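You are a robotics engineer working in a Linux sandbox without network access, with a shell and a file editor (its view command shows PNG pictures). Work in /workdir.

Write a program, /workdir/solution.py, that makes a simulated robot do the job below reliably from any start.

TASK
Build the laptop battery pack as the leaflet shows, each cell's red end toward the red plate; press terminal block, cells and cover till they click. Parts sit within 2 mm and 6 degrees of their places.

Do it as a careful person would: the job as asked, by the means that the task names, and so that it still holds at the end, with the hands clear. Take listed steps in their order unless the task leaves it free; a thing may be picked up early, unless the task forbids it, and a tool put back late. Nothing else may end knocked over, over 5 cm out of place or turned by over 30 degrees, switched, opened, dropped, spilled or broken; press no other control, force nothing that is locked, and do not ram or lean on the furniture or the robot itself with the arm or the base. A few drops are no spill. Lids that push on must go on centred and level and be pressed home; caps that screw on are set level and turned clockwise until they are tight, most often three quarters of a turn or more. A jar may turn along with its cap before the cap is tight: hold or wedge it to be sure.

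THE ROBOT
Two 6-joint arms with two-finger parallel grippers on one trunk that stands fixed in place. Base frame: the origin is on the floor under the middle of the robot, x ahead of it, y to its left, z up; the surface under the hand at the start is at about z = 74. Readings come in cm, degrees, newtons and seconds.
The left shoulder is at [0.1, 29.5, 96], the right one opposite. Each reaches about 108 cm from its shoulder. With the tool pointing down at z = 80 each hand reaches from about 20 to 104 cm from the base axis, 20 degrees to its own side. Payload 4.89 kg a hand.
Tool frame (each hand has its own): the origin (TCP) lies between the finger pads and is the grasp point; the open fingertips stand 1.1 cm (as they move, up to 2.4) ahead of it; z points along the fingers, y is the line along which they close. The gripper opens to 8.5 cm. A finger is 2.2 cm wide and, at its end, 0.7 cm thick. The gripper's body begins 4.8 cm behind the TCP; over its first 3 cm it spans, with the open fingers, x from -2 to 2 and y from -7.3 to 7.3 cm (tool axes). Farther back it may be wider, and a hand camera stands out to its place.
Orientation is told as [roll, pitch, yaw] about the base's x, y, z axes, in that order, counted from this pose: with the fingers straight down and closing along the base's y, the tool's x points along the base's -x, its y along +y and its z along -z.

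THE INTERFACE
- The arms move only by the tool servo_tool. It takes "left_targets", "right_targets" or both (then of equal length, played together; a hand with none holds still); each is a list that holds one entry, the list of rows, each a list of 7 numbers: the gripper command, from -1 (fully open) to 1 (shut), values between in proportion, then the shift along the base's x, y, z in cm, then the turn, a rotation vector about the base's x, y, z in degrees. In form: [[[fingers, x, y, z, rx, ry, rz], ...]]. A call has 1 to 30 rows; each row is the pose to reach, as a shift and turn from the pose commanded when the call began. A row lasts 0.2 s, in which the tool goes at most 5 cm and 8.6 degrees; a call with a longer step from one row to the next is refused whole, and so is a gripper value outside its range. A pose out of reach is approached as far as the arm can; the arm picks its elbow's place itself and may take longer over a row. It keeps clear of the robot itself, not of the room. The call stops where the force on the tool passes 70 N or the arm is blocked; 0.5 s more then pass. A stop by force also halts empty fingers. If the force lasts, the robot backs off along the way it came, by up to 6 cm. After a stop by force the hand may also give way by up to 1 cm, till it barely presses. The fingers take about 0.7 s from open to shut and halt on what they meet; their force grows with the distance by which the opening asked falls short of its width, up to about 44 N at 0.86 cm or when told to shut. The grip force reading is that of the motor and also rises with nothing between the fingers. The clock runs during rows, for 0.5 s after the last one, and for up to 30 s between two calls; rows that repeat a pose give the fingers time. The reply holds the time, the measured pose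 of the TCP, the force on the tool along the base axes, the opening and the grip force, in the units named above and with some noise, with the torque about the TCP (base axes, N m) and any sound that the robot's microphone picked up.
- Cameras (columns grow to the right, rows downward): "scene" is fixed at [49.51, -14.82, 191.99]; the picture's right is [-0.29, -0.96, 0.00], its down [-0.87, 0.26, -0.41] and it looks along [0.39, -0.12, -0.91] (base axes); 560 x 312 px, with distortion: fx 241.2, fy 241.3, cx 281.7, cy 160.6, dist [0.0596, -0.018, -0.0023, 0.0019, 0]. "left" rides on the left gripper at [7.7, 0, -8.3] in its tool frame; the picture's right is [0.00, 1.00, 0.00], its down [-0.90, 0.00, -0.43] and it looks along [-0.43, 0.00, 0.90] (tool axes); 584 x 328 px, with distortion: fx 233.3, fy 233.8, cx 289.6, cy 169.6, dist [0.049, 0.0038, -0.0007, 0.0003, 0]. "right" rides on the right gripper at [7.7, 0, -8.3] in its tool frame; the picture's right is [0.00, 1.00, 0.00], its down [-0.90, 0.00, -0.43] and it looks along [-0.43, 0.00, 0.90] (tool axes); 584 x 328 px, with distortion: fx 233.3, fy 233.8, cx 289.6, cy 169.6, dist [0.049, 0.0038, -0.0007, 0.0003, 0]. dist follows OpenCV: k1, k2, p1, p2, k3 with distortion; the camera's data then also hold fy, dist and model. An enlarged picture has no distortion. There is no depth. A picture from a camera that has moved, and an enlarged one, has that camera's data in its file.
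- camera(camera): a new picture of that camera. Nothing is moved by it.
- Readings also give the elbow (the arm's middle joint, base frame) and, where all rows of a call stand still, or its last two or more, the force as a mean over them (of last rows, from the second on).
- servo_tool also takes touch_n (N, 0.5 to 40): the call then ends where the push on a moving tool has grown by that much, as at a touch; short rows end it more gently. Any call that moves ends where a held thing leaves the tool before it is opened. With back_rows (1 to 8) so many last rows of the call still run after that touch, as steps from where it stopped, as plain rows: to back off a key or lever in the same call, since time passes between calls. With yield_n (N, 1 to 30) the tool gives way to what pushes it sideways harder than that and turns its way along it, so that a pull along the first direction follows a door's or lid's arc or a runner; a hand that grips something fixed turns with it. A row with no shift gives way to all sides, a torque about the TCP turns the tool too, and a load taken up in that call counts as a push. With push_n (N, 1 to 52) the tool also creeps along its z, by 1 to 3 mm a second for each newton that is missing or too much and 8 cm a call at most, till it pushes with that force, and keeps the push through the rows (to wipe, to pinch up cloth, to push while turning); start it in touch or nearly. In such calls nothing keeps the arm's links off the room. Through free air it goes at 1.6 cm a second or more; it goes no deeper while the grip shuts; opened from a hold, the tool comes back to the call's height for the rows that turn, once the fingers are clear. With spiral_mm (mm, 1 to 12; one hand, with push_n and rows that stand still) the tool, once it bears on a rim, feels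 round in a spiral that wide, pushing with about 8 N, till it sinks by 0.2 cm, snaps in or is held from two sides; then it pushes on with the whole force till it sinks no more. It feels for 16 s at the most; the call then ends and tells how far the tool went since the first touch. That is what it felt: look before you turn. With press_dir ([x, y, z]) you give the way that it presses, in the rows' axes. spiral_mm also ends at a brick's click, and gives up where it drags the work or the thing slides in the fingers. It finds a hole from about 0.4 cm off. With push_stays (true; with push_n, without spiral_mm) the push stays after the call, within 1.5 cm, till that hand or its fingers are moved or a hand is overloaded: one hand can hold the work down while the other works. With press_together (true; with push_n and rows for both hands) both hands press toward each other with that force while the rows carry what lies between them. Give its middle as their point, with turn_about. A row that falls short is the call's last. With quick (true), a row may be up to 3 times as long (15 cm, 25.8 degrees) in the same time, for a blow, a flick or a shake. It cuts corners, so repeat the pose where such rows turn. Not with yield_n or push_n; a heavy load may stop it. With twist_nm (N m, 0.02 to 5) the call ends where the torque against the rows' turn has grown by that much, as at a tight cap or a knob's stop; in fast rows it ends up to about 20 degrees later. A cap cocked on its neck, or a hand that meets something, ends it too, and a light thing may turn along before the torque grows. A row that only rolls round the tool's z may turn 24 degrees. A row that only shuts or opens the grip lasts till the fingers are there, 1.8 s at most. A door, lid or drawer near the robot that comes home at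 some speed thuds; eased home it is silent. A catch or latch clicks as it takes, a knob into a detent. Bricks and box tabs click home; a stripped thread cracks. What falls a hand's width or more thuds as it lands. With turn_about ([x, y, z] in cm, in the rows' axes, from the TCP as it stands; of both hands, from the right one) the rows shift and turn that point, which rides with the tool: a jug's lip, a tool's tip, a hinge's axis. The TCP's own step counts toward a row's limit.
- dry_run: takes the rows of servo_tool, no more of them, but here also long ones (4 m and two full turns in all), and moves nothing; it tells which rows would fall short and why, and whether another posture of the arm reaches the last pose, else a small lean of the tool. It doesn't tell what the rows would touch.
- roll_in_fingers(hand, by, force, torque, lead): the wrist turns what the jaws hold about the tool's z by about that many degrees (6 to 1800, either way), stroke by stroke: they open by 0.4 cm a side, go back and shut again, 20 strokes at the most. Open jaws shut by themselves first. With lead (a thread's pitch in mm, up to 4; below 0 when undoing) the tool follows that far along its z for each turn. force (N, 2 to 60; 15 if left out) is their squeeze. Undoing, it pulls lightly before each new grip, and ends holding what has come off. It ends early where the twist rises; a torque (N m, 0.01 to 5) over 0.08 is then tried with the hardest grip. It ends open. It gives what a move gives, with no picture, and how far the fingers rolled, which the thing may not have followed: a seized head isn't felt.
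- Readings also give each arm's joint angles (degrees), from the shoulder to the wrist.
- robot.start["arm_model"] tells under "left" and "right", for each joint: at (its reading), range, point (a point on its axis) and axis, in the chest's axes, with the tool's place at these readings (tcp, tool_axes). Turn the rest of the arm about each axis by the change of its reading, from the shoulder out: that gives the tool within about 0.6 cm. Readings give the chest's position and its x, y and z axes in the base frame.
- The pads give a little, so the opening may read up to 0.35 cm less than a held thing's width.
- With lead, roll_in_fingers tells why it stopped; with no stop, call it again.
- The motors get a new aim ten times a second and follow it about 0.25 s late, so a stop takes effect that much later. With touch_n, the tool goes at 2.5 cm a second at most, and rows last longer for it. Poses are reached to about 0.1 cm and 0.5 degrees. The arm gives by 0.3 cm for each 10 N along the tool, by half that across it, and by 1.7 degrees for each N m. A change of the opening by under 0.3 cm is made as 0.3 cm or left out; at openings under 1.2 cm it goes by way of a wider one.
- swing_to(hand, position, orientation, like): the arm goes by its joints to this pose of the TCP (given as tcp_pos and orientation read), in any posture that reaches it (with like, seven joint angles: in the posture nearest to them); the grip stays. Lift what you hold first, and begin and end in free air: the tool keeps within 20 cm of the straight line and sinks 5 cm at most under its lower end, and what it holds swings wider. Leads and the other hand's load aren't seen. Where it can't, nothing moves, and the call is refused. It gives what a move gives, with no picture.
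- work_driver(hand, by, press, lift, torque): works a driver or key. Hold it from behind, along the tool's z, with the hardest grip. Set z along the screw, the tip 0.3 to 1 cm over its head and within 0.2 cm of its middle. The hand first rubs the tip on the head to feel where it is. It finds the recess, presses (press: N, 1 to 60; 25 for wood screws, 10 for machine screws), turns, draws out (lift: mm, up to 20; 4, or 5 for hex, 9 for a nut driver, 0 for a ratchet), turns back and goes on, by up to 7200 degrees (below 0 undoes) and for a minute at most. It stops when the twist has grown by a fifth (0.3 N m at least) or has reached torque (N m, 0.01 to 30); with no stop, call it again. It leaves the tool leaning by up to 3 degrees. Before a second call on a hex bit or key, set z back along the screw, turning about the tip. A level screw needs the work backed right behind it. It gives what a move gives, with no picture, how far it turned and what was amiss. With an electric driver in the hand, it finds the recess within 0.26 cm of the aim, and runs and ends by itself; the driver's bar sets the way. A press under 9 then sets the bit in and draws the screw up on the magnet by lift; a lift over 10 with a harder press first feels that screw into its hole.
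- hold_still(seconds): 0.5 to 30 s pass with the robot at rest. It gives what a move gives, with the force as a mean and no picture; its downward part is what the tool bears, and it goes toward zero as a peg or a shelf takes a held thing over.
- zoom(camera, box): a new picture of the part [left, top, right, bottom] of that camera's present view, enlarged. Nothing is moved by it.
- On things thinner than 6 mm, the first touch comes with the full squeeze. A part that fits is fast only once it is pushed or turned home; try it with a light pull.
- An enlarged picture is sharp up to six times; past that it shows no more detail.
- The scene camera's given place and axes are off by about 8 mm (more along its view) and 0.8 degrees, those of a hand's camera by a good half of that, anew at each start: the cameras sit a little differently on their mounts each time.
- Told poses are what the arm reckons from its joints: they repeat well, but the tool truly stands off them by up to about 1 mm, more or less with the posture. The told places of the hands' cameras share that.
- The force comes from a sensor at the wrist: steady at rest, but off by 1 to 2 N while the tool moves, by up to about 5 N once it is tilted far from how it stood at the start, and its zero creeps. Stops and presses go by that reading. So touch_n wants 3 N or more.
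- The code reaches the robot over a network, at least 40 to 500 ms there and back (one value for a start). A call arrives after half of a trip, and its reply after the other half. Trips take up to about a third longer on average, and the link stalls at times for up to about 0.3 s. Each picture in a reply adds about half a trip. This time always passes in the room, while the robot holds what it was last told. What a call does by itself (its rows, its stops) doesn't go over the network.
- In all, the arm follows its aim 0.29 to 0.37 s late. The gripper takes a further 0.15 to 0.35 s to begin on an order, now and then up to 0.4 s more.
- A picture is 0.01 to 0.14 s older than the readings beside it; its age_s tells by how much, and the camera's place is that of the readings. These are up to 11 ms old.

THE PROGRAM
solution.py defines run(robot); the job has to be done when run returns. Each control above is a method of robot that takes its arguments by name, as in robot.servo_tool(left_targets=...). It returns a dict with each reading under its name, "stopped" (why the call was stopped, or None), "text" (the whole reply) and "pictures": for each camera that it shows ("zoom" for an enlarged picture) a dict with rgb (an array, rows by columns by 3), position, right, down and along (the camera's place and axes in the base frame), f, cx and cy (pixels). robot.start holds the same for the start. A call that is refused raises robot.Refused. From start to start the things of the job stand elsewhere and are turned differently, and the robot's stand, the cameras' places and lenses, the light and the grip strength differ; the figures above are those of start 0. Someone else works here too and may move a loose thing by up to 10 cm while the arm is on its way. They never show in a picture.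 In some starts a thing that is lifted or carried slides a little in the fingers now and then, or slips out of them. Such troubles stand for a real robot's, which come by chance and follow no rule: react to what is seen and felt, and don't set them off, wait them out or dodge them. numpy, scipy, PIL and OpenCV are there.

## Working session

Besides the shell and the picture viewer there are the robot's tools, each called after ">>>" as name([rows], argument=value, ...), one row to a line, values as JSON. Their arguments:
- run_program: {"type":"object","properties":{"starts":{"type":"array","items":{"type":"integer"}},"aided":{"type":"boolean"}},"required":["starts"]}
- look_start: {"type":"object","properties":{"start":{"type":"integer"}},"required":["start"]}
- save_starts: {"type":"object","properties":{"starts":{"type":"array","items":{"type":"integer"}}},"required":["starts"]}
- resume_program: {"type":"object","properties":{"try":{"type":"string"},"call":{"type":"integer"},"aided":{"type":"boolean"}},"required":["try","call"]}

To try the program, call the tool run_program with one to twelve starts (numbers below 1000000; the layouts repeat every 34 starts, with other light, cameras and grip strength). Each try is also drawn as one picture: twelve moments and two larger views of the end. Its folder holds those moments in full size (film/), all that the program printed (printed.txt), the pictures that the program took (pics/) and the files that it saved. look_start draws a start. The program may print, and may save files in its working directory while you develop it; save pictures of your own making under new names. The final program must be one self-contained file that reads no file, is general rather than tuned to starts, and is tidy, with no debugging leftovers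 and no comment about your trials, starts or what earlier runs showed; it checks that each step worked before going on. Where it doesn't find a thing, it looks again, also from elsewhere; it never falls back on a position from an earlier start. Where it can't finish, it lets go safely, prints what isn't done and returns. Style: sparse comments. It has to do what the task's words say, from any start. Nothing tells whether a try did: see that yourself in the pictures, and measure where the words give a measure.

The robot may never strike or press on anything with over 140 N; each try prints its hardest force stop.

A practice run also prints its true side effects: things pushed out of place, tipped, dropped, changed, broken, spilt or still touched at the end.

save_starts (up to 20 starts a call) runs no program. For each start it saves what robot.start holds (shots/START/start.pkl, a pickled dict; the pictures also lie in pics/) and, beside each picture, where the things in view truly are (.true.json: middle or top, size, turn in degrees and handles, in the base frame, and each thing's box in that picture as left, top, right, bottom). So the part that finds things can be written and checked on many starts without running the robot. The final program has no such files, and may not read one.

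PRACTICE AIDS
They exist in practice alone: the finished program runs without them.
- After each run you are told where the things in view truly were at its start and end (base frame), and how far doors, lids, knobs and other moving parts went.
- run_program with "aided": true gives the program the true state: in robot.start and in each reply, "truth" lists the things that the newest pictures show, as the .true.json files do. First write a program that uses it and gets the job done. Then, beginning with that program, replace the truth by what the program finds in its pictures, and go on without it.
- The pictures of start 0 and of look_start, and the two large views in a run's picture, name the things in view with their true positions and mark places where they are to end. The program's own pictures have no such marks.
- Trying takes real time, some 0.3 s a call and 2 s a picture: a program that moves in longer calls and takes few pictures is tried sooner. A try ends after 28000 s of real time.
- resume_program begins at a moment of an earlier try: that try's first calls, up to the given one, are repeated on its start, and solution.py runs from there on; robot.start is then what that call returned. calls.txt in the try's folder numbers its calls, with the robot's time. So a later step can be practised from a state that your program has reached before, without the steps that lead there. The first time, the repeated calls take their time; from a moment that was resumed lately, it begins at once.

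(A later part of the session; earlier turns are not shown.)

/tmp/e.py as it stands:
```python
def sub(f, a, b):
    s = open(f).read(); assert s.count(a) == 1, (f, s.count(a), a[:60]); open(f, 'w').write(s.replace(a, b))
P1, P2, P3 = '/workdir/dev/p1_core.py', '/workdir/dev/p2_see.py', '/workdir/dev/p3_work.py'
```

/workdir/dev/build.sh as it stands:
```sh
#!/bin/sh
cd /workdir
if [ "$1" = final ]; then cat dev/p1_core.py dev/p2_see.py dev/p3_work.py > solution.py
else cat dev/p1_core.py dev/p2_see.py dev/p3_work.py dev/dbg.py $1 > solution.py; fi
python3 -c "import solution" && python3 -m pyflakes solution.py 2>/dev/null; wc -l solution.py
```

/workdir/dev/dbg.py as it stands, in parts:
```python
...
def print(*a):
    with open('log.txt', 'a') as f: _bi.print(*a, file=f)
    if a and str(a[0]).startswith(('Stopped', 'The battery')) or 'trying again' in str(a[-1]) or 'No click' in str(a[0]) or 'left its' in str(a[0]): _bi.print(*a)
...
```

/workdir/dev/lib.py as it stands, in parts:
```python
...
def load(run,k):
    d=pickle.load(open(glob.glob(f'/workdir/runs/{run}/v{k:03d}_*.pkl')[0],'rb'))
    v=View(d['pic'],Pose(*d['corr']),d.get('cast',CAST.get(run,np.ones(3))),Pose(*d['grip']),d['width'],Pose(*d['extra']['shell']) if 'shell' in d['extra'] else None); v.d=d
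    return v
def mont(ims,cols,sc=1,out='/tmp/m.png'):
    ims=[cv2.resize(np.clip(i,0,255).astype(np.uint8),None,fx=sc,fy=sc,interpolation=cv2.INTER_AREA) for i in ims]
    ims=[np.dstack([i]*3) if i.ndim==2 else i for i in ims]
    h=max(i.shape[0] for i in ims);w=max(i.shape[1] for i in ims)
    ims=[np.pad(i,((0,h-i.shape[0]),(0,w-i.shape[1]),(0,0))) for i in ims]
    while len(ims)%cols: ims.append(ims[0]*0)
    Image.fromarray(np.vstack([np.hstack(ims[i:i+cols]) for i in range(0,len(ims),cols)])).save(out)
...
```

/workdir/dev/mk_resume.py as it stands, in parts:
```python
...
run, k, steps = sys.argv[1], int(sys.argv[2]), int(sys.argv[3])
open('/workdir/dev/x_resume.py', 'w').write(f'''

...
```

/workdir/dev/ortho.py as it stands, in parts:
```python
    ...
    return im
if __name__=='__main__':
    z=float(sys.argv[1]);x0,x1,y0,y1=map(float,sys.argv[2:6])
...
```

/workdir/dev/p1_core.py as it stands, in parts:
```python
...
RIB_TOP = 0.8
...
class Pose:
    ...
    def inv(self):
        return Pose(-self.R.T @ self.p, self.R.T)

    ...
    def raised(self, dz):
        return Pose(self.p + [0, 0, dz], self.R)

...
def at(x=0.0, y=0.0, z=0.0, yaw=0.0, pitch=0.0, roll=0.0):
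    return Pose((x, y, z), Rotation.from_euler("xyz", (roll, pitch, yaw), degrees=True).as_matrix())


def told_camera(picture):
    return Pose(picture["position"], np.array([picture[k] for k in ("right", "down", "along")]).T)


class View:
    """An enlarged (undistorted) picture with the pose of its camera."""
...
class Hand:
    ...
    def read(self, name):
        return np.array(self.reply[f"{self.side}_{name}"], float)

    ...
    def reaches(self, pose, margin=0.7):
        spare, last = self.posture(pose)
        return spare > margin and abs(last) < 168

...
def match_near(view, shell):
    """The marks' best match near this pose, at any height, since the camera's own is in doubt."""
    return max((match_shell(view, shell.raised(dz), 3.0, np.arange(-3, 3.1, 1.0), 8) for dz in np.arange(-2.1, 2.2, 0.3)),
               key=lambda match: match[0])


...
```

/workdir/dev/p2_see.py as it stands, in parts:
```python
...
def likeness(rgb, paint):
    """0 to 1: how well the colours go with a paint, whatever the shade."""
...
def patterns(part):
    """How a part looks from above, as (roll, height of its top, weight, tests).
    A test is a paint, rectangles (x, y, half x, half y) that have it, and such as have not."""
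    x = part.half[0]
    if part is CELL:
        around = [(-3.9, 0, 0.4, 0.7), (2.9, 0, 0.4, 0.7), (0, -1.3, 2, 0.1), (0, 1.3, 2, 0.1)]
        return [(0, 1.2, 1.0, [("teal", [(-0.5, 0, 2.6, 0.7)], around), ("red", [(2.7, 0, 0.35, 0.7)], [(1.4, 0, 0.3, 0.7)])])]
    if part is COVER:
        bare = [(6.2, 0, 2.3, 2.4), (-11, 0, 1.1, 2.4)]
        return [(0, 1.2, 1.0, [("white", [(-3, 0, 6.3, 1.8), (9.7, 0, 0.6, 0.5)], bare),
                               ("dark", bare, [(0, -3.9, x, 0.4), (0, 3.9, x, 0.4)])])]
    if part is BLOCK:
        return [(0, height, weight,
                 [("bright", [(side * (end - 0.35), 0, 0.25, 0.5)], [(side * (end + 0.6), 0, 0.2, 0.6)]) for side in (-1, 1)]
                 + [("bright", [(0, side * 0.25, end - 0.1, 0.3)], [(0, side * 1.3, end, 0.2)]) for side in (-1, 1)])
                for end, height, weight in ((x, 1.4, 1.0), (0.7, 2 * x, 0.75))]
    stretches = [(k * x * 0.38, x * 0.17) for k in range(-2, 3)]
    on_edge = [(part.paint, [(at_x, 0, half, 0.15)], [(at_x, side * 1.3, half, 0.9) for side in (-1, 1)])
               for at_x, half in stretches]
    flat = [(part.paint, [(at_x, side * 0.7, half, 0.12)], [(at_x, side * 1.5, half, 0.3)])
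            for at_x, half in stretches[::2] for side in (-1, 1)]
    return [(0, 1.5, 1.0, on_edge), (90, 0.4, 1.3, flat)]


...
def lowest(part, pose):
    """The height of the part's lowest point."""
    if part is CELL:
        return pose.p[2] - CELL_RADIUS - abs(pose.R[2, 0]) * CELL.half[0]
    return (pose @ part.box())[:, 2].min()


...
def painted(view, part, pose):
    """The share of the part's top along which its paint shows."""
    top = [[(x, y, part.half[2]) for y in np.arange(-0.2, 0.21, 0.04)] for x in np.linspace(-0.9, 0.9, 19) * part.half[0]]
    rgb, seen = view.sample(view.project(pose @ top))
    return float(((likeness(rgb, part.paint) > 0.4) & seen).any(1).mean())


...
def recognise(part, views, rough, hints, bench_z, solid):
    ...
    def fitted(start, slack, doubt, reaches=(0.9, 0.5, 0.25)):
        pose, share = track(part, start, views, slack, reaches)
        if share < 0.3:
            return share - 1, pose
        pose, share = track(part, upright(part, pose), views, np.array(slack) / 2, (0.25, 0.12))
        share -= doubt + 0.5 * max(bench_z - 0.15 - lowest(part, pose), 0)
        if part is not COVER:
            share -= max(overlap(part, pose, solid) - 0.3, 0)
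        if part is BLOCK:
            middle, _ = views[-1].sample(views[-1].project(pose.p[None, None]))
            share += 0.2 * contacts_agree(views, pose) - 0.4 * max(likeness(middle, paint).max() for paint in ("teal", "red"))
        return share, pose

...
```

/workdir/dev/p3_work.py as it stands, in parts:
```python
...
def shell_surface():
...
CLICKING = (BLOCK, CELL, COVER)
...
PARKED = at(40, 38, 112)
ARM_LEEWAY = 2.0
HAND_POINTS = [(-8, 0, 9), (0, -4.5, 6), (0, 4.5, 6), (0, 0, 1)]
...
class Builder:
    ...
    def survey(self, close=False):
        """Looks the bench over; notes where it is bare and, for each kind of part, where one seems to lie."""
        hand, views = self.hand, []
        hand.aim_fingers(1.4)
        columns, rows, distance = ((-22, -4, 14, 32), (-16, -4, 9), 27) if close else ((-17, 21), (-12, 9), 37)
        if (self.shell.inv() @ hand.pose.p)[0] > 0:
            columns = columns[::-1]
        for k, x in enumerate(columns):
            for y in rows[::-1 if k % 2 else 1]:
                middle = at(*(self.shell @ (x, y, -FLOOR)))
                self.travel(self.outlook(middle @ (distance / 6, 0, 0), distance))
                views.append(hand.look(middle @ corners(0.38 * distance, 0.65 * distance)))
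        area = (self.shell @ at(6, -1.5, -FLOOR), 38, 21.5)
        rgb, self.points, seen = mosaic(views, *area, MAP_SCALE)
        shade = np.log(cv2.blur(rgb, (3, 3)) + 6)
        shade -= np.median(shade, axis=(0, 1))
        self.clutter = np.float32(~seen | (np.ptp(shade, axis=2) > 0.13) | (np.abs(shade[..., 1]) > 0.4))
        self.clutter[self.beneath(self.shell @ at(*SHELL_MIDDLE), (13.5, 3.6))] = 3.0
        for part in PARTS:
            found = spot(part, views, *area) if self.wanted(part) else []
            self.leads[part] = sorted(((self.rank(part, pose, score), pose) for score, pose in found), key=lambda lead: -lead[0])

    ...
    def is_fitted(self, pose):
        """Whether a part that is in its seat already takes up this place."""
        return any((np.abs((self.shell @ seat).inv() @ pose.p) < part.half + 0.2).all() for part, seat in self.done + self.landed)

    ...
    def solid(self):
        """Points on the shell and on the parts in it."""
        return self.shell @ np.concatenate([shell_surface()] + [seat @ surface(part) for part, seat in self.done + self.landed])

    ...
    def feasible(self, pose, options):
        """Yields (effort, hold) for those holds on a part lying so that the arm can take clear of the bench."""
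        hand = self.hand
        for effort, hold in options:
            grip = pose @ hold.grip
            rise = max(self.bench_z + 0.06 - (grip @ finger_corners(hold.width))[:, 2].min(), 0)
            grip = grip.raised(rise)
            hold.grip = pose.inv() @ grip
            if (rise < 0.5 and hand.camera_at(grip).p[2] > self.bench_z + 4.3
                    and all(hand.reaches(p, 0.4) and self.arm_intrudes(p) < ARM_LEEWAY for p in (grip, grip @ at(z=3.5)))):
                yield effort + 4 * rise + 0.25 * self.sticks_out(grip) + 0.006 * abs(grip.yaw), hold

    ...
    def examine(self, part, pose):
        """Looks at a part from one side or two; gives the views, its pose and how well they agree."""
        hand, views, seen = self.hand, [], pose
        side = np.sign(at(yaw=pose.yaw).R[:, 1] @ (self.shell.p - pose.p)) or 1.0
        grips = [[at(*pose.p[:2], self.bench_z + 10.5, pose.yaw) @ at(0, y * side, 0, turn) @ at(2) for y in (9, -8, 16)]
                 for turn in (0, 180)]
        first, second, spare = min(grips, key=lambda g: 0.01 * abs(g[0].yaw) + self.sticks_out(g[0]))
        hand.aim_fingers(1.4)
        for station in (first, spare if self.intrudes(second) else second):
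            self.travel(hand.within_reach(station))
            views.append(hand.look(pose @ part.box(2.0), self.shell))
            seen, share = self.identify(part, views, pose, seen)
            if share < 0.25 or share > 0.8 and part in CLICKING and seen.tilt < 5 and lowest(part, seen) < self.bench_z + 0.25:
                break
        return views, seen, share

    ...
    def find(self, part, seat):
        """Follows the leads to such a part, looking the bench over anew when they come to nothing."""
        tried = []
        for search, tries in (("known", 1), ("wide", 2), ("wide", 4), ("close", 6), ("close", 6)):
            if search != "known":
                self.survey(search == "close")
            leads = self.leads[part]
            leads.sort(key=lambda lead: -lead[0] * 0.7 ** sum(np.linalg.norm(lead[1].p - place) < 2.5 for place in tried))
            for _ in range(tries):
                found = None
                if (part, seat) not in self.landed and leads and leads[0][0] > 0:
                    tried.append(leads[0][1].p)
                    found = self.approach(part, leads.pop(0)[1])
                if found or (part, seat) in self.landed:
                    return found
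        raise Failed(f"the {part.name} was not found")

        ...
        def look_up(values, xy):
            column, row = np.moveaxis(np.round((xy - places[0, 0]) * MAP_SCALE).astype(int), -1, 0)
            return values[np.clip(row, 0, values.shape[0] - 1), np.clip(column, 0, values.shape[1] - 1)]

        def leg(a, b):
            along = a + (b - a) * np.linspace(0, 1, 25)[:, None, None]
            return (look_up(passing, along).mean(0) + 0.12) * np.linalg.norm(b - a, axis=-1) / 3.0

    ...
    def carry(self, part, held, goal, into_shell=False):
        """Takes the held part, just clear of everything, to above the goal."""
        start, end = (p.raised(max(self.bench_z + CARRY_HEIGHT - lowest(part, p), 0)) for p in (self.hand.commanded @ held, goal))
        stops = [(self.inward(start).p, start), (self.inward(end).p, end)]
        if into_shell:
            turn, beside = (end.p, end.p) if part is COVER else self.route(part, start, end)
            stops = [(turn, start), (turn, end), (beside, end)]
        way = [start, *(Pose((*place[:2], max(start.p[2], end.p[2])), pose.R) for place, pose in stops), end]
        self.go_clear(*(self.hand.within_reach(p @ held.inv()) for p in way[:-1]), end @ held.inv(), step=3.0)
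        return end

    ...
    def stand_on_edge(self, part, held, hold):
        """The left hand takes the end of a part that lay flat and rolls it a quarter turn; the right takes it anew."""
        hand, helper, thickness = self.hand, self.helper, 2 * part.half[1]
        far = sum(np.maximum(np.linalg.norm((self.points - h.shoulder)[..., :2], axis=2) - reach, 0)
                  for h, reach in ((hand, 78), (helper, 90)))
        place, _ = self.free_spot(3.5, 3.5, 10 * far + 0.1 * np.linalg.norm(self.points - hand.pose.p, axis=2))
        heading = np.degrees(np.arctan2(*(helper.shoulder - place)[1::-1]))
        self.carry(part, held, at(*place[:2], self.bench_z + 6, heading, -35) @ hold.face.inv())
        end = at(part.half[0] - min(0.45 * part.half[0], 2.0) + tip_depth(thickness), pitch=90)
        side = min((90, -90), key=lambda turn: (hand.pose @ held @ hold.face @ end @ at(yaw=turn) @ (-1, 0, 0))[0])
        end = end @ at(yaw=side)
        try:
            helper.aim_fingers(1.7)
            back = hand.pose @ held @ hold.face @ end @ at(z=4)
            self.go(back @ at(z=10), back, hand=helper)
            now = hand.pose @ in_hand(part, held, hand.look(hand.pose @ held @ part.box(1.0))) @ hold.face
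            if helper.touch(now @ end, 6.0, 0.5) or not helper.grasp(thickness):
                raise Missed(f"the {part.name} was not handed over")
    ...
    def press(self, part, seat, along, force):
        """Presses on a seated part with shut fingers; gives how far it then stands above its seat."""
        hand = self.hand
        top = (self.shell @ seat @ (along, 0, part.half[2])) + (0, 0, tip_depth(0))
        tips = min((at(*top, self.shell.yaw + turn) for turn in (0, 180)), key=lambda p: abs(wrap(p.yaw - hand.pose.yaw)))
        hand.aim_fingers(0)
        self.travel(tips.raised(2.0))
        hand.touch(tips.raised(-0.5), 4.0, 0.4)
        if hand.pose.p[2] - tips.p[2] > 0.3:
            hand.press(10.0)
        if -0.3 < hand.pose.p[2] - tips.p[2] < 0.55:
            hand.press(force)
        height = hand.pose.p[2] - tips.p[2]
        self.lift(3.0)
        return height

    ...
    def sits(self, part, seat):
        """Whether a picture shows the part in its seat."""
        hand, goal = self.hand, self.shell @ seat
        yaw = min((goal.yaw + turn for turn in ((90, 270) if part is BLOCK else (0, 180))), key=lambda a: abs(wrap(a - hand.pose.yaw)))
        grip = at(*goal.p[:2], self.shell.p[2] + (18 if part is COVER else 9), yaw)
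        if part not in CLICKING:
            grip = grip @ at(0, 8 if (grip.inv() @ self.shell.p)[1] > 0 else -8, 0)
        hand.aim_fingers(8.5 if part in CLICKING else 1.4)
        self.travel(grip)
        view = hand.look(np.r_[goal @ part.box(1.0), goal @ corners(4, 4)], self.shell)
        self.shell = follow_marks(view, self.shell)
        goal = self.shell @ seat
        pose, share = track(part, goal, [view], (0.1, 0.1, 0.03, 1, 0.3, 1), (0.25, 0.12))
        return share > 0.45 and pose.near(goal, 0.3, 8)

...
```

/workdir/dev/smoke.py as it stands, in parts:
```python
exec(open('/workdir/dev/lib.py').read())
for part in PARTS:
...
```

```bash
cd /workdir && cp solution.py /tmp/before.py && cat > /tmp/ed.py <<'E'
import re
def brk(f, needle, after, indent=None):
    lines=open(f).read().split('\n')
    hits=[i for i,l in enumerate(lines) if needle in l and len(l)>120]
    assert len(hits)==1,(needle,hits)
    l=lines[hits[0]]; k=l.rindex(after)+len(after)
    head,tail=l[:k].rstrip(),l[k:].lstrip()
    stack=[]
    for j,c in enumerate(head):
        if c in '([{': stack.append(j)
        elif c in ')]}' and stack: stack.pop()
    n=indent if indent is not None else (stack[-1]+1 if stack else len(l)-len(l.lstrip()))
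    lines[hits[0]:hits[0]+1]=[head,' '*n+tail]
    open(f,'w').write('\n'.join(lines))
P1,P2,P3=('/workdir/dev/'+n for n in('p1_core.py','p2_see.py','p3_work.py'))
brk(P1,'return max((match_shell','1.0), 8) ')
brk(P2,'return [(0, 1.2, 1.0, [("teal"','around), ')
brk(P2,'[("bright", [(side * (end - 0.35)','0.6)]) ')
brk(P2,'top = [[(x, y, part.half[2])','0.04)] ')
brk(P2,'share += 0.2 * contacts_agree','likeness(middle, paint).max() ')
brk(P3,'self.leads[part] = sorted(','in found), ')
brk(P3,'return any((np.abs((self.shell @ seat).inv()','.all() ')
brk(P3,'return self.shell @ np.concatenate([shell_surface()]','[shell_surface()] ')
brk(P3,'and all(hand.reaches(p, 0.4)','ARM_LEEWAY ')
brk(P3,'if share < 0.25 or share > 0.8',"share < 0.25 ",20) if False else None
brk(P3,'leads.sort(key=lambda','< 2.5 ')
brk(P3,'start, end = (p.raised(max(','0)) ')
brk(P3,'side = min((90, -90)','(90, -90), ')
brk(P3,'tips = min((at(*top','180)), ')
brk(P3,'yaw = min((goal.yaw + turn','180))), ')
E
python3 /tmp/ed.py; awk 'length>120{print FILENAME":"FNR": "$0}' dev/p1_core.py dev/p2_see.py dev/p3_work.py
```

```text
dev/p3_work.py:11:     its y the line of the jaws. use: "fit" it, "stand" it on edge with the other hand, "roll" it over or set it "aside"."""
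dev/p3_work.py:64:         ring = [(0, 0)] + [(CELL_RADIUS * np.cos(a), CELL_RADIUS * np.sin(a)) for a in np.radians(np.arange(0, 360, 20))]
dev/p3_work.py:74:                     + [(x, y, RIB_TOP) for x in (-11.3, 13.3) for y in across if x < 0 or abs(y - SHELL_MIDDLE[1]) > 1.4]
dev/p3_work.py:260:         """Discounts look-alikes. Of several, one on the shell goes first, then the cell that could soonest roll off the bench."""
dev/p3_work.py:345:         grips = [[at(*pose.p[:2], self.bench_z + 10.5, pose.yaw) @ at(0, y * side, 0, turn) @ at(2) for y in (9, -8, 16)]
dev/p3_work.py:353:             if share < 0.25 or share > 0.8 and part in CLICKING and seen.tilt < 5 and lowest(part, seen) < self.bench_z + 0.25:
dev/p3_work.py:446:             cost = leg(start_xy, turns) + rows * look_up(turning, turns) + leg(turns, beside) + leg(beside[None], end_xy)
dev/p3_work.py:531:         """Lowers the held part in small steps and shifts it wherever something bears it. Gives the grip that went in."""
dev/p3_work.py:571:             # First between the pocket's sides, then past its back wall, keeping off the outer sill that is too low to feel.
dev/p3_work.py:598:         tips = min((at(*top, self.shell.yaw + turn) for turn in (0, 180)), key=lambda p: abs(wrap(p.yaw - hand.pose.yaw)))
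dev/p3_work.py:628:         yaw = min((goal.yaw + turn for turn in ((90, 270) if part is BLOCK else (0, 180))), key=lambda a: abs(wrap(a - hand.pose.yaw)))
dev/p3_work.py:699:                 self.leads[part] = [(1.0, self.shell @ seat)] if over_seat or isinstance(trouble, (Unseated, Blocked)) else []Traceback (most recent call last):
  File "/tmp/ed.py", line 28, in <module>
    brk(P3,'side = min((90, -90)','(90, -90), ')
    ~~~^^^^^^^^^^^^^^^^^^^^^^^^^^^^^^^^^^^^^^^^^
  File "/tmp/ed.py", line 5, in brk
    assert len(hits)==1,(needle,hits)
           ^^^^^^^^^^^^
AssertionError: ('side = min((90, -90)', [])
```

```bash
cd /workdir && sed -i '/^brk(/d' /tmp/ed.py && cat >> /tmp/ed.py <<'E'
exec(open('/tmp/e.py').read())
brk(P3,'tips = min((at(*top','180)), ')
brk(P3,'yaw = min((goal.yaw + turn','180))), ')
brk(P3,'ring = [(0, 0)] +','np.sin(a)) ')
brk(P3,'+ [(x, y, RIB_TOP) for x in (-11.3, 13.3)','in across ')
sub(P3,'''its y the line of the jaws. use: "fit" it, "stand" it on edge with the other hand, "roll" it over or set it "aside"."""''',
'''its y the line of the jaws. use: "fit" it, "stand" it on edge with the other hand, "roll" it over
    or set it "aside"."""''')
sub(P3,'"""Discounts look-alikes. Of several, one on the shell goes first, then the cell that could soonest roll off the bench."""',
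 '"""Discounts look-alikes. One on the shell goes first, then the cell that could soonest roll off the bench."""')
sub(P3,'''at(0, y * side, 0, turn) @ at(2) for y in (9, -8, 16)]
                 for turn in (0, 180)]''','''at(0, y * side, 0, turn) @ at(2)
                  for y in (9, -8, 16)] for turn in (0, 180)]''')
sub(P3,'''            if share < 0.25 or share > 0.8 and part in CLICKING and seen.tilt < 5 and lowest(part, seen) < self.bench_z + 0.25:
''','''            if (share < 0.25
                    or share > 0.8 and part in CLICKING and seen.tilt < 5 and lowest(part, seen) < self.bench_z + 0.25):
''')
sub(P3,'''cost = leg(start_xy, turns) + rows * look_up(turning, turns) + leg(turns, beside) + leg(beside[None], end_xy)''',
'''cost = (leg(start_xy, turns) + rows * look_up(turning, turns)
                    + leg(turns, beside) + leg(beside[None], end_xy))''')
sub(P3,'"""Lowers the held part in small steps and shifts it wherever something bears it. Gives the grip that went in."""',
 '"""Lowers the held part in small steps, shifting it where something bears it. Gives the grip that went in."""')
sub(P3,"# First between the pocket's sides, then past its back wall, keeping off the outer sill that is too low to feel.",
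 "# First between the pocket's sides, then past its back wall; the outer sill is too low to feel.")
sub(P3,'''self.leads[part] = [(1.0, self.shell @ seat)] if over_seat or isinstance(trouble, (Unseated, Blocked)) else []''',
'''self.leads[part] = ([(1.0, self.shell @ seat)] if over_seat or isinstance(trouble, (Unseated, Blocked))
                                    else [])''')
E
python3 /tmp/ed.py; awk 'length>120{print FILENAME":"FNR": "$0}' dev/p1_core.py dev/p2_see.py dev/p3_work.py; dev/build.sh final; python3 - <<'E'
import ast
def d(f):
    t=ast.parse(open(f).read())
    for n in ast.walk(t):
        if isinstance(n,(ast.FunctionDef,ast.ClassDef,ast.Module)) and ast.get_docstring(n): n.body[0].value.value=''
    return ast.dump(t)
print('same code:',d('/tmp/before.py')==d('/workdir/solution.py'))
E
cp solution.py dev/final_v1.py; md5sum solution.py
```

```text
1574 solution.py
same code: True
5b809d36bfb33107d50c5e8dbc5c1b6a  solution.py
```

>>> run_program(starts=[20,21,22,23,24,25,26,27,28,29])

```text
start 20: the program ran to its end; ended at 657 s after 371 calls; force stops 0; side effects: none; picture: runs/038_start20/film.png
truly, at the start (base frame, cm): blue minus plate middle [55.1, -11.7, 75.4], turned -82.0 degrees; yellow link plate middle [56.0, -18.0, 75.4], turned -82.0 degrees; yellow link plate middle [54.6, -8.5, 75.4], turned -82.0 degrees; red plus plate middle [55.5, -14.9, 75.4], turned -82.0 degrees; protection board middle [54.1, -5.4, 75.3], turned 8.0 degrees; white terminal block middle [70.2, -40.5, 74.7], turned 135.0 degrees; lithium cell middle [54.6, -29.1, 75.4], turned 2.0 degrees; lithium cell middle [47.5, -20.0, 74.9], turned 72.0 degrees; lithium cell middle [46.7, -37.8, 74.9], turned -68.0 degrees; lithium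 cell middle [55.0, -39.3, 75.4], turned 2.0 degrees; lithium cell middle [61.8, -19.5, 74.9], turned 90.0 degrees; lithium cell middle [53.5, -55.9, 74.9], turned -155.0 degrees; battery pack cover middle [78.9, -37.0, 74.6], turned 96.0 degrees; wireless card middle [33.0, -73.0, 90.1], turned -83.0 degrees; slotted parts stand middle [55.1, -11.7, 74.5], turned -82.0 degrees; laptop drive middle [17.0, -60.0, 90.3], turned -83.0 degrees
truly, at the end (base frame, cm): blue minus plate middle [67.2, -11.4, 75.5], turned -90.0 degrees; yellow link plate middle [67.2, -25.4, 75.5], turned -90.0 degrees; yellow link plate middle [67.2, -18.4, 75.5], turned -90.0 degrees; red plus plate middle [67.1, -32.5, 75.5], turned -90.0 degrees; protection board middle [69.8, -22.0, 75.5], turned -90.0 degrees; white terminal block middle [67.6, -34.7, 75.4], turned -90.0 degrees; lithium cell middle [66.0, -15.0, 75.6], turned -90.0 degrees; lithium cell middle [68.2, -22.0, 75.6], turned -90.0 degrees; lithium cell middle [68.2, -15.0, 75.6], turned -90.0 degrees; lithium cell middle [66.0, -22.0, 75.6], turned -90.0 degrees; lithium cell middle [66.0, -29.0, 75.6], turned -90.0 degrees; battery pack cover middle [67.6, -23.0, 76.1], turned -90.0 degrees; battery pack shell middle [67.6, -23.0, 75.2], turned -90.0 degrees; slotted parts stand middle [55.1, -11.7, 74.5], turned -82.0 degrees; cell cradle middle [54.9, -37.5, 74.5], turned -88.0 degrees; battery leaflet middle [97.3, -30.0, 87.3], turned -82.0 degrees
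The battery pack is built.

start 21: the program ran to its end; ended at 765 s after 360 calls; force stops 0; side effects: none; picture: runs/038_start21/film.png
truly, at the start (base frame, cm): blue minus plate middle [52.4, -7.2, 75.4], turned -85.0 degrees; yellow link plate middle [53.0, -13.5, 75.4], turned -85.0 degrees; yellow link plate middle [52.1, -4.0, 75.4], turned -85.0 degrees; red plus plate middle [52.7, -10.4, 75.4], turned -85.0 degrees; protection board middle [51.8, -0.8, 75.3], turned 5.0 degrees; white terminal block middle [42.0, -34.4, 74.7], turned -43.0 degrees; lithium cell middle [66.5, -47.7, 74.9], turned -139.0 degrees; lithium cell middle [49.6, -37.5, 75.4], turned 110.0 degrees; lithium cell middle [39.8, -43.9, 74.9], turned 66.0 degrees; lithium cell middle [52.4, -21.0, 74.9], turned -133.0 degrees; lithium cell middle [48.7, -53.4, 74.9], turned -166.0 degrees; lithium cell middle [58.8, -46.1, 74.9], turned 92.0 degrees; battery pack cover middle [75.5, -19.6, 74.6], turned -78.0 degrees; wireless card middle [28.0, -73.0, 90.1], turned -83.0 degrees; slotted parts stand middle [52.4, -7.2, 74.5], turned -85.0 degrees; cell cradle middle [50.0, -36.0, 74.5], turned -90.0 degrees
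truly, at the end (base frame, cm): blue minus plate middle [62.2, -11.4, 75.5], turned -90.0 degrees; yellow link plate middle [62.1, -25.4, 75.5], turned -90.0 degrees; yellow link plate middle [62.2, -18.4, 75.5], turned -90.0 degrees; red plus plate middle [62.1, -32.4, 75.5], turned -90.0 degrees; protection board middle [64.7, -21.9, 75.5], turned -90.0 degrees; white terminal block middle [62.6, -34.7, 75.4], turned -90.0 degrees; lithium cell middle [61.0, -29.0, 75.6], turned -90.0 degrees; lithium cell middle [63.2, -29.0, 75.6], turned -90.0 degrees; lithium cell middle [61.0, -15.0, 75.6], turned -90.0 degrees; lithium cell middle [61.0, -22.0, 75.6], turned -90.0 degrees; battery pack cover middle [62.6, -23.0, 76.1], turned -90.0 degrees; battery pack shell middle [62.6, -23.0, 75.2], turned -90.0 degrees; cell cradle middle [50.0, -36.0, 74.5], turned -90.0 degrees; slotted parts stand middle [52.4, -7.2, 74.5], turned -85.0 degrees; battery leaflet middle [93.4, -31.8, 87.3], turned -91.0 degrees
The battery pack is built.

start 22: the program ran to its end; ended at 735 s after 367 calls; force stops 0; side effects: none; picture: runs/038_start22/film.png
truly, at the start (base frame, cm): blue minus plate middle [63.7, -11.7, 75.4], turned -86.0 degrees; yellow link plate middle [64.1, -18.1, 75.4], turned -86.0 degrees; yellow link plate middle [63.4, -8.5, 75.4], turned -86.0 degrees; red plus plate middle [63.9, -14.9, 75.4], turned -86.0 degrees; protection board middle [63.2, -5.4, 75.3], turned 4.0 degrees; white terminal block middle [54.6, -14.9, 74.7], turned 106.0 degrees; lithium cell middle [72.9, -57.4, 74.9], turned -21.0 degrees; lithium cell middle [64.2, -24.4, 74.9], turned -43.0 degrees; lithium cell middle [51.0, -53.3, 74.9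], turned 149.0 degrees; lithium cell middle [82.4, -42.4, 74.9], turned 89.0 degrees; lithium cell middle [52.2, -35.8, 74.9], turned -103.0 degrees; lithium cell middle [55.8, -26.9, 74.9], turned -4.0 degrees; battery pack cover middle [81.2, -18.1, 74.6], turned -95.0 degrees; laptop drive middle [22.0, -65.0, 90.3], turned -83.0 degrees; wireless card middle [38.0, -78.0, 90.1], turned -83.0 degrees; cell cradle middle [60.0, -41.0, 74.5], turned -90.0 degrees
truly, at the end (base frame, cm): blue minus plate middle [72.2, -16.5, 75.5], turned -90.0 degrees; yellow link plate middle [72.1, -30.6, 75.5], turned -90.0 degrees; yellow link plate middle [72.1, -23.6, 75.5], turned -90.0 degrees; red plus plate middle [72.1, -37.6, 75.5], turned -89.0 degrees; protection board middle [74.7, -27.0, 75.5], turned 90.0 degrees; white terminal block middle [72.6, -39.8, 75.4], turned -90.0 degrees; lithium cell middle [71.0, -20.1, 75.6], turned -90.0 degrees; lithium cell middle [73.2, -34.1, 75.6], turned -90.0 degrees; lithium cell middle [71.0, -27.1, 75.6], turned -90.0 degrees; lithium cell middle [73.2, -20.1, 75.6], turned -90.0 degrees; lithium cell middle [73.2, -27.1, 75.6], turned -91.0 degrees; battery pack cover middle [72.6, -28.1, 76.1], turned -90.0 degrees; battery pack shell middle [72.6, -28.1, 75.2], turned -90.0 degrees; cell cradle middle [60.0, -41.0, 74.5], turned -90.0 degrees; slotted parts stand middle [63.7, -11.7, 74.5], turned -86.0 degrees; battery leaflet middle [101.8, -33.0, 87.3], turned -84.0 degrees
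The battery pack is built.

start 23: the program ran to its end; ended at 630 s after 358 calls; force stops 0; side effects: none; picture: runs/038_start23/film.png
truly, at the start (base frame, cm): blue minus plate middle [57.5, -16.4, 75.4], turned -95.0 degrees; yellow link plate middle [56.9, -22.8, 75.4], turned -95.0 degrees; yellow link plate middle [57.7, -13.2, 75.4], turned -95.0 degrees; red plus plate middle [57.2, -19.6, 75.4], turned -95.0 degrees; protection board middle [58.0, -10.0, 75.3], turned -5.0 degrees; white terminal block middle [67.0, -62.5, 74.7], turned 168.0 degrees; lithium cell middle [57.4, -29.8, 74.9], turned -170.0 degrees; lithium cell middle [48.2, -24.4, 74.9], turned 75.0 degrees; lithium cell middle [48.6, -63.1, 74.9], turned -92.0 degrees; lithium cell middle [55.1, -42.8, 75.4], turned 64.0 degrees; lithium cell middle [62.2, -62.4, 74.9], turned 92.0 degrees; lithium cell middle [74.4, -59.9, 74.9], turned -47.0 degrees; battery pack cover middle [76.3, -30.0, 74.6], turned -85.0 degrees; slotted parts stand middle [57.5, -16.4, 74.5], turned -95.0 degrees; wireless card middle [33.0, -83.0, 90.1], turned -83.0 degrees; cell cradle middle [55.0, -46.0, 74.5], turned -90.0 degrees
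truly, at the end (base frame, cm): blue minus plate middle [67.1, -21.6, 75.5], turned -90.0 degrees; yellow link plate middle [67.2, -35.6, 75.5], turned -90.0 degrees; yellow link plate middle [67.1, -28.6, 75.5], turned -89.0 degrees; red plus plate middle [67.2, -42.6, 75.5], turned -90.0 degrees; protection board middle [69.8, -32.1, 75.5], turned -90.0 degrees; lithium cell middle [66.0, -25.0, 75.6], turned -90.0 degrees; lithium cell middle [68.2, -25.0, 75.6], turned -91.0 degrees; lithium cell middle [68.2, -39.0, 75.6], turned -90.0 degrees; lithium cell middle [66.0, -39.0, 75.6], turned -90.0 degrees; battery pack cover middle [67.6, -33.0, 76.1], turned -90.0 degrees; battery pack shell middle [67.6, -33.0, 75.2], turned -90.0 degrees; battery leaflet middle [96.1, -33.5, 87.3], turned -79.0 degrees; cell cradle middle [55.0, -46.0, 74.5], turned -90.0 degrees; slotted parts stand middle [57.5, -16.4, 74.5], turned -95.0 degrees
The battery pack is built.

start 24: the program ran to its end; ended at 712 s after 403 calls; force stops 0; side effects: none; picture: runs/038_start24/film.png
truly, at the start (base frame, cm): blue minus plate middle [65.9, -11.4, 75.4], turned -95.0 degrees; yellow link plate middle [65.3, -17.8, 75.4], turned -95.0 degrees; yellow link plate middle [66.2, -8.2, 75.4], turned -95.0 degrees; red plus plate middle [65.6, -14.6, 75.4], turned -95.0 degrees; protection board middle [66.5, -5.0, 75.3], turned -5.0 degrees; white terminal block middle [56.4, -40.8, 74.7], turned 51.0 degrees; lithium cell middle [68.1, -25.5, 74.9], turned -28.0 degrees; lithium cell middle [57.4, -16.7, 74.9], turned -117.0 degrees; lithium cell middle [58.1, -48.5, 74.9], turned 91.0 degrees; lithium cell middle [64.7, -46.5, 75.4], turned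 -4.0 degrees; lithium cell middle [77.8, -55.2, 74.9], turned -176.0 degrees; lithium cell middle [75.8, -49.7, 74.9], turned -40.0 degrees; battery pack cover middle [86.2, -35.3, 74.6], turned -89.0 degrees; slotted parts stand middle [65.9, -11.4, 74.5], turned -95.0 degrees; cell cradle middle [65.2, -41.5, 74.5], turned -93.0 degrees; wireless card middle [43.0, -78.0, 90.1], turned -83.0 degrees
truly, at the end (base frame, cm): blue minus plate middle [77.1, -16.4, 75.5], turned -90.0 degrees; yellow link plate middle [77.1, -30.4, 75.5], turned -89.0 degrees; yellow link plate middle [77.1, -23.5, 75.5], turned -90.0 degrees; red plus plate middle [77.1, -37.5, 75.5], turned -89.0 degrees; protection board middle [79.7, -27.0, 75.5], turned -90.0 degrees; white terminal block middle [77.6, -39.7, 75.4], turned -90.0 degrees; lithium cell middle [76.0, -19.9, 75.6], turned -90.0 degrees; lithium cell middle [78.2, -19.9, 75.6], turned -90.0 degrees; lithium cell middle [78.2, -26.9, 75.6], turned -90.0 degrees; lithium cell middle [78.2, -33.9, 75.6], turned -90.0 degrees; lithium cell middle [76.0, -33.9, 75.6], turned -90.0 degrees; lithium cell middle [76.0, -26.9, 75.6], turned -90.0 degrees; battery pack cover middle [77.6, -27.9, 76.1], turned -90.0 degrees; battery pack shell middle [77.6, -27.9, 75.2], turned -90.0 degrees; battery leaflet middle [104.4, -35.0, 87.3], turned -98.0 degrees; cell cradle middle [65.2, -41.5, 74.5], turned -93.0 degrees
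the terminal block was not gripped - trying again
The battery pack is built.

start 25: the program ran to its end; ended at 753 s after 371 calls; force stops 0; side effects: none; picture: runs/038_start25/film.png
truly, at the start (base frame, cm): blue minus plate middle [59.0, -10.0, 75.4], turned -93.0 degrees; yellow link plate middle [58.7, -16.4, 75.4], turned -93.0 degrees; yellow link plate middle [59.2, -6.8, 75.4], turned -93.0 degrees; red plus plate middle [58.8, -13.2, 75.4], turned -93.0 degrees; protection board middle [59.4, -3.6, 75.3], turned -3.0 degrees; white terminal block middle [69.2, -2.9, 74.7], turned 106.0 degrees; lithium cell middle [63.8, -22.3, 74.9], turned 175.0 degrees; lithium cell middle [53.2, -27.9, 74.9], turned 113.0 degrees; lithium cell middle [68.5, -44.6, 74.9], turned 56.0 degrees; lithium cell middle [60.0, -40.6, 75.4], turned 121.0 degrees; lithium cell middle [57.9, -54.4, 74.9], turned 48.0 degrees; lithium cell middle [66.1, -14.2, 74.9], turned -88.0 degrees; battery pack cover middle [82.3, -20.0, 74.6], turned -87.0 degrees; cell cradle middle [60.0, -36.0, 74.5], turned -90.0 degrees; slotted parts stand middle [59.0, -10.0, 74.5], turned -93.0 degrees; battery pack shell middle [72.5, -23.0, 75.2], turned -90.0 degrees
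truly, at the end (base frame, cm): blue minus plate middle [72.2, -11.5, 75.5], turned -90.0 degrees; yellow link plate middle [72.2, -18.5, 75.5], turned -90.0 degrees; yellow link plate middle [72.1, -25.5, 75.5], turned -90.0 degrees; red plus plate middle [72.1, -32.5, 75.5], turned -89.0 degrees; protection board middle [74.8, -22.0, 75.5], turned 90.0 degrees; white terminal block middle [72.6, -34.7, 75.4], turned -90.0 degrees; lithium cell middle [71.0, -15.0, 75.6], turned -90.0 degrees; lithium cell middle [73.2, -15.0, 75.6], turned -90.0 degrees; lithium cell middle [71.0, -22.0, 75.6], turned -90.0 degrees; battery pack cover middle [72.6, -23.0, 76.1], turned -90.0 degrees; battery pack shell middle [72.6, -23.0, 75.2], turned -90.0 degrees; cell cradle middle [60.0, -36.0, 74.5], turned -90.0 degrees; slotted parts stand middle [59.0, -10.0, 74.5], turned -93.0 degrees; battery leaflet middle [103.8, -25.9, 87.3], turned -88.0 degrees
The battery pack is built.

start 26: the program ran to its end; ended at 811 s after 383 calls; force stops 0; side effects: none; picture: runs/038_start26/film.png
truly, at the start (base frame, cm): blue minus plate middle [53.7, -12.0, 75.4], turned -90.0 degrees; yellow link plate middle [53.6, -18.4, 75.4], turned -90.0 degrees; yellow link plate middle [53.7, -8.8, 75.4], turned -90.0 degrees; red plus plate middle [53.6, -15.2, 75.4], turned -90.0 degrees; protection board middle [53.7, -5.6, 75.3], turned 0.0 degrees; white terminal block middle [48.5, -26.2, 74.7], turned 23.0 degrees; lithium cell middle [49.5, -57.8, 74.9], turned -81.0 degrees; lithium cell middle [61.3, -14.7, 74.9], turned 76.0 degrees; lithium cell middle [78.6, -40.5, 74.9], turned -134.0 degrees; lithium cell middle [55.3, -25.3, 74.9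], turned -171.0 degrees; lithium cell middle [46.6, -44.5, 74.9], turned 116.0 degrees; lithium cell middle [65.3, -54.3, 74.9], turned -166.0 degrees; battery pack cover middle [77.3, -16.8, 74.6], turned 97.0 degrees; wireless card middle [33.0, -78.0, 90.1], turned -83.0 degrees; wireless card middle [28.0, -78.0, 90.1], turned -90.0 degrees; slotted parts stand middle [53.7, -12.0, 74.5], turned -90.0 degrees
truly, at the end (base frame, cm): blue minus plate middle [67.1, -16.5, 75.5], turned -90.0 degrees; yellow link plate middle [67.1, -30.6, 75.5], turned -90.0 degrees; yellow link plate middle [67.1, -23.6, 75.5], turned -90.0 degrees; red plus plate middle [67.1, -37.6, 75.5], turned -90.0 degrees; protection board middle [69.7, -27.0, 75.5], turned -90.0 degrees; white terminal block middle [67.6, -39.8, 75.4], turned -90.0 degrees; lithium cell middle [66.0, -20.0, 75.6], turned -90.0 degrees; lithium cell middle [66.0, -34.0, 75.6], turned -90.0 degrees; lithium cell middle [68.2, -34.0, 75.6], turned -90.0 degrees; lithium cell middle [68.2, -20.0, 75.6], turned -90.0 degrees; lithium cell middle [66.0, -27.0, 75.6], turned -90.0 degrees; battery pack cover middle [67.6, -28.0, 76.1], turned -90.0 degrees; battery pack shell middle [67.6, -28.0, 75.2], turned -90.0 degrees; cell cradle middle [55.0, -41.0, 74.5], turned -90.0 degrees; battery leaflet middle [96.6, -24.9, 87.3], turned -92.0 degrees; slotted parts stand middle [53.7, -12.0, 74.5], turned -90.0 degrees
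The battery pack is built.

start 27: the program ran to its end; ended at 809 s after 371 calls; force stops 0; side effects: none; picture: runs/038_start27/film.png
truly, at the start (base frame, cm): blue minus plate middle [63.5, -9.5, 75.4], turned -102.0 degrees; yellow link plate middle [62.2, -15.7, 75.4], turned -102.0 degrees; yellow link plate middle [64.2, -6.3, 75.4], turned -102.0 degrees; red plus plate middle [62.9, -12.6, 75.4], turned -102.0 degrees; protection board middle [64.8, -3.2, 75.3], turned -12.0 degrees; white terminal block middle [59.4, -26.0, 74.7], turned -26.0 degrees; lithium cell middle [68.4, -58.8, 74.9], turned 17.0 degrees; lithium cell middle [55.9, -17.5, 74.9], turned -97.0 degrees; lithium cell middle [66.5, -27.9, 75.4], turned -117.0 degrees; lithium cell middle [81.8, -45.1, 74.9], turned -63.0 degrees; lithium cell middle [66.3, -43.6, 75.4], turned 84.0 degrees; lithium cell middle [62.8, -52.0, 74.9], turned 101.0 degrees; battery pack cover middle [90.9, -23.9, 74.6], turned 86.0 degrees; laptop drive middle [27.0, -60.0, 90.3], turned -83.0 degrees; slotted parts stand middle [63.5, -9.5, 74.5], turned -102.0 degrees; wireless card middle [43.0, -73.0, 90.1], turned -83.0 degrees
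truly, at the end (base frame, cm): blue minus plate middle [77.1, -11.5, 75.5], turned -90.0 degrees; yellow link plate middle [77.2, -25.5, 75.5], turned -90.0 degrees; yellow link plate middle [77.1, -18.5, 75.5], turned -90.0 degrees; red plus plate middle [77.1, -32.5, 75.5], turned -90.0 degrees; protection board middle [79.7, -22.0, 75.5], turned -90.0 degrees; white terminal block middle [77.6, -34.7, 75.4], turned -90.0 degrees; lithium cell middle [78.2, -15.0, 75.6], turned -90.0 degrees; lithium cell middle [76.0, -15.0, 75.6], turned -90.0 degrees; lithium cell middle [76.0, -29.0, 75.6], turned -90.0 degrees; lithium cell middle [78.2, -29.0, 75.6], turned -90.0 degrees; battery pack cover middle [77.6, -23.0, 76.1], turned -90.0 degrees; battery pack shell middle [77.6, -23.0, 75.2], turned -90.0 degrees; cell cradle middle [66.5, -33.8, 74.5], turned -92.0 degrees; slotted parts stand middle [63.5, -9.5, 74.5], turned -102.0 degrees; battery leaflet middle [107.5, -29.4, 87.3], turned -92.0 degrees
The battery pack is built.

start 28: the program ran to its end; ended at 639 s after 365 calls; force stops 0; side effects: none; picture: runs/038_start28/film.png
truly, at the start (base frame, cm): blue minus plate middle [69.8, -13.1, 75.4], turned -92.0 degrees; yellow link plate middle [69.7, -19.5, 75.4], turned -92.0 degrees; yellow link plate middle [69.9, -9.9, 75.4], turned -92.0 degrees; red plus plate middle [69.8, -16.3, 75.4], turned -92.0 degrees; protection board middle [70.0, -6.7, 75.3], turned -2.0 degrees; white terminal block middle [76.5, -17.8, 74.7], turned -80.0 degrees; lithium cell middle [62.8, -39.9, 74.9], turned 127.0 degrees; lithium cell middle [78.1, -54.7, 74.9], turned 87.0 degrees; lithium cell middle [89.5, -45.4, 74.9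], turned -112.0 degrees; lithium cell middle [80.2, -45.5, 74.9], turned -59.0 degrees; lithium cell middle [60.5, -55.1, 74.9], turned -101.0 degrees; lithium cell middle [62.2, -18.2, 74.9], turned 53.0 degrees; battery pack cover middle [93.9, -27.6, 74.6], turned -89.0 degrees; laptop drive middle [32.0, -65.0, 90.3], turned -83.0 degrees; wireless card middle [48.0, -78.0, 90.1], turned -83.0 degrees; laptop drive middle [22.0, -65.0, 90.3], turned -90.0 degrees
truly, at the end (base frame, cm): blue minus plate middle [82.1, -16.5, 75.5], turned -90.0 degrees; yellow link plate middle [82.2, -30.5, 75.5], turned -90.0 degrees; yellow link plate middle [82.2, -23.5, 75.5], turned -90.0 degrees; red plus plate middle [82.2, -37.4, 75.5], turned -90.0 degrees; protection board middle [84.7, -26.9, 75.5], turned 90.0 degrees; white terminal block middle [82.6, -39.7, 75.4], turned -90.0 degrees; lithium cell middle [83.2, -33.9, 75.6], turned -90.0 degrees; lithium cell middle [81.0, -19.9, 75.6], turned -90.0 degrees; lithium cell middle [81.0, -33.9, 75.6], turned -90.0 degrees; lithium cell middle [81.0, -26.9, 75.6], turned -90.0 degrees; lithium cell middle [83.2, -26.9, 75.6], turned -90.0 degrees; battery pack cover middle [82.6, -27.9, 76.1], turned -90.0 degrees; battery pack shell middle [82.6, -27.9, 75.2], turned -90.0 degrees; cell cradle middle [70.0, -41.0, 74.5], turned -90.0 degrees; slotted parts stand middle [69.8, -13.1, 74.5], turned -92.0 degrees; battery leaflet middle [114.1, -30.6, 87.3], turned -93.0 degrees
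The battery pack is built.

start 29: the program ran to its end; ended at 726 s after 382 calls; force stops 0; side effects: none; picture: runs/038_start29/film.png
truly, at the start (base frame, cm): protection board middle [39.2, -0.8, 75.3], turned -6.0 degrees; white terminal block middle [30.7, -8.3, 74.7], turned 157.0 degrees; lithium cell middle [37.5, -22.1, 74.9], turned 16.0 degrees; lithium cell middle [31.9, -32.2, 74.9], turned -105.0 degrees; lithium cell middle [51.6, -54.2, 74.9], turned -63.0 degrees; lithium cell middle [40.8, -57.6, 74.9], turned -175.0 degrees; lithium cell middle [51.7, -44.0, 74.9], turned 130.0 degrees; lithium cell middle [46.3, -44.9, 74.9], turned 87.0 degrees; battery pack cover middle [60.5, -27.4, 74.6], turned 91.0 degrees; slotted parts stand middle [38.6, -7.1, 74.5], turned -96.0 degrees; cell cradle middle [40.0, -36.0, 74.5], turned -90.0 degrees; battery pack shell middle [52.5, -23.0, 75.2], turned -90.0 degrees; battery leaflet middle [77.3, -32.3, 87.3], turned -87.0 degrees; wireless card middle [18.0, -73.0, 90.1], turned -83.0 degrees; wireless card middle [13.0, -73.0, 90.1], turned -90.0 degrees
truly, at the end (base frame, cm): protection board middle [54.7, -21.9, 75.5], turned -90.0 degrees; lithium cell middle [51.0, -29.0, 75.6], turned -90.0 degrees; lithium cell middle [51.0, -15.0, 75.6], turned -90.0 degrees; battery pack cover middle [52.6, -23.0, 76.1], turned -90.0 degrees; battery pack shell middle [52.6, -23.0, 75.2], turned -90.0 degrees; battery leaflet middle [77.3, -32.3, 87.3], turned -87.0 degrees; cell cradle middle [40.0, -36.0, 74.5], turned -90.0 degrees; slotted parts stand middle [38.6, -7.1, 74.5], turned -96.0 degrees
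The battery pack is built.
```

```bash
cd /workdir && ls runs/038_start29/pics | tail -12 | tr '\n' ' '; echo; cat $(ls runs/038_start29/pics/*.json | tail -1) | head -c 500; echo; for s in 20 21 22 23 24 25 26 27 28 29; do echo -n "$s: "; tr '\n' '|' < runs/038_start$s/printed.txt; echo; done
```

```text
390_zoom.json 390_zoom.png 393_zoom.json 393_zoom.png 395_zoom.json 395_zoom.png 397_zoom.json 397_zoom.png 404_zoom.json 404_zoom.png 424_zoom.json 424_zoom.png 
{"position": [52.53, -30.67, 101.11], "right": [-1.0, 0.0031, 0.0027], "down": [0.004, 0.9028, 0.43], "along": [-0.0011, 0.43, -0.9028], "f": 311.7, "cx": 295.0, "cy": 220.0, "age_s": 0.054}
20: The battery pack is built.|
21: The battery pack is built.|
22: The battery pack is built.|
23: The battery pack is built.|
24: the terminal block was not gripped - trying again|The battery pack is built.|
25: The battery pack is built.|
26: The battery pack is built.|
27: The battery pack is built.|
28: The battery pack is built.|
29: The battery pack is built.|
```

```bash
cd /workdir && cat > dev/audit.py <<'E'
import sys,json
exec(open('/workdir/dev/lib.py').read())
def pic(f):
    d=json.load(open(f)); d['rgb']=np.array(Image.open(f[:-5]+'.png').convert('RGB')); return d
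def view(d):
    v=View.__new__(View); v.rgb=np.float32(d['rgb']); v.f=d['f']; v.centre=np.array([d['cx'],d['cy']]); v.camera=told_camera(d); v.clear=np.ones(v.rgb.shape[:2],np.float32); return v
def flat(v,fr,hx,hy,sc):
    rgb,seen=v.flat(fr,hx,hy,sc); rgb[~seen]=0; return rgb[::-1]
def sheet(run,places):
    rows=[]
    for s,(x,y) in places.items():
        V=[view(pic(f)) for f in sorted(glob.glob(f'/workdir/runs/{run}_start{s}/pics/*_zoom.json'))]
        sh=at(x,y,75.9,-90)
        def teal(v):
            r=flat(v,sh,11,2.5,6); return likeness(r,'teal').mean()
        k=max(range(len(V)-14,len(V)),key=lambda i:teal(V[i]) if V[i].camera.p[2]>93 else 0)
        blk=at(x,y-11.75,76.1,-90)
        def white(v):
            if not 1<np.linalg.norm((v.camera.p-blk.p)[:2])<10 or not 90<v.camera.p[2]<94: return -1
            r=flat(v,blk,.6,1.2,10); return (likeness(r,'white')>.3).mean()-teal(v)
        b=max(range(10,k),key=lambda i:white(V[i]))
        row=np.hstack([flat(V[k],sh,14,3.8,16),flat(V[b],blk,3.8,3.8,16),flat(V[-1],sh.raised(.8),14,3.8,16)])
        row=np.ascontiguousarray(np.clip(row,0,255).astype(np.uint8)); cv2.putText(row,str(s),(2,16),0,.6,(255,255,0),2); rows.append(row)
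    mont(rows,1)
if __name__=='__main__':
    sheet(sys.argv[1],eval(sys.argv[2]))
E
python3 dev/audit.py 038 "{20:(67.6,-23),21:(62.6,-23),22:(72.6,-28.1),23:(67.6,-33),24:(77.6,-27.9),25:(72.6,-23),26:(67.6,-28),27:(77.6,-23),28:(82.6,-27.9),29:(52.6,-23)}"
```

```text
(no output)
```

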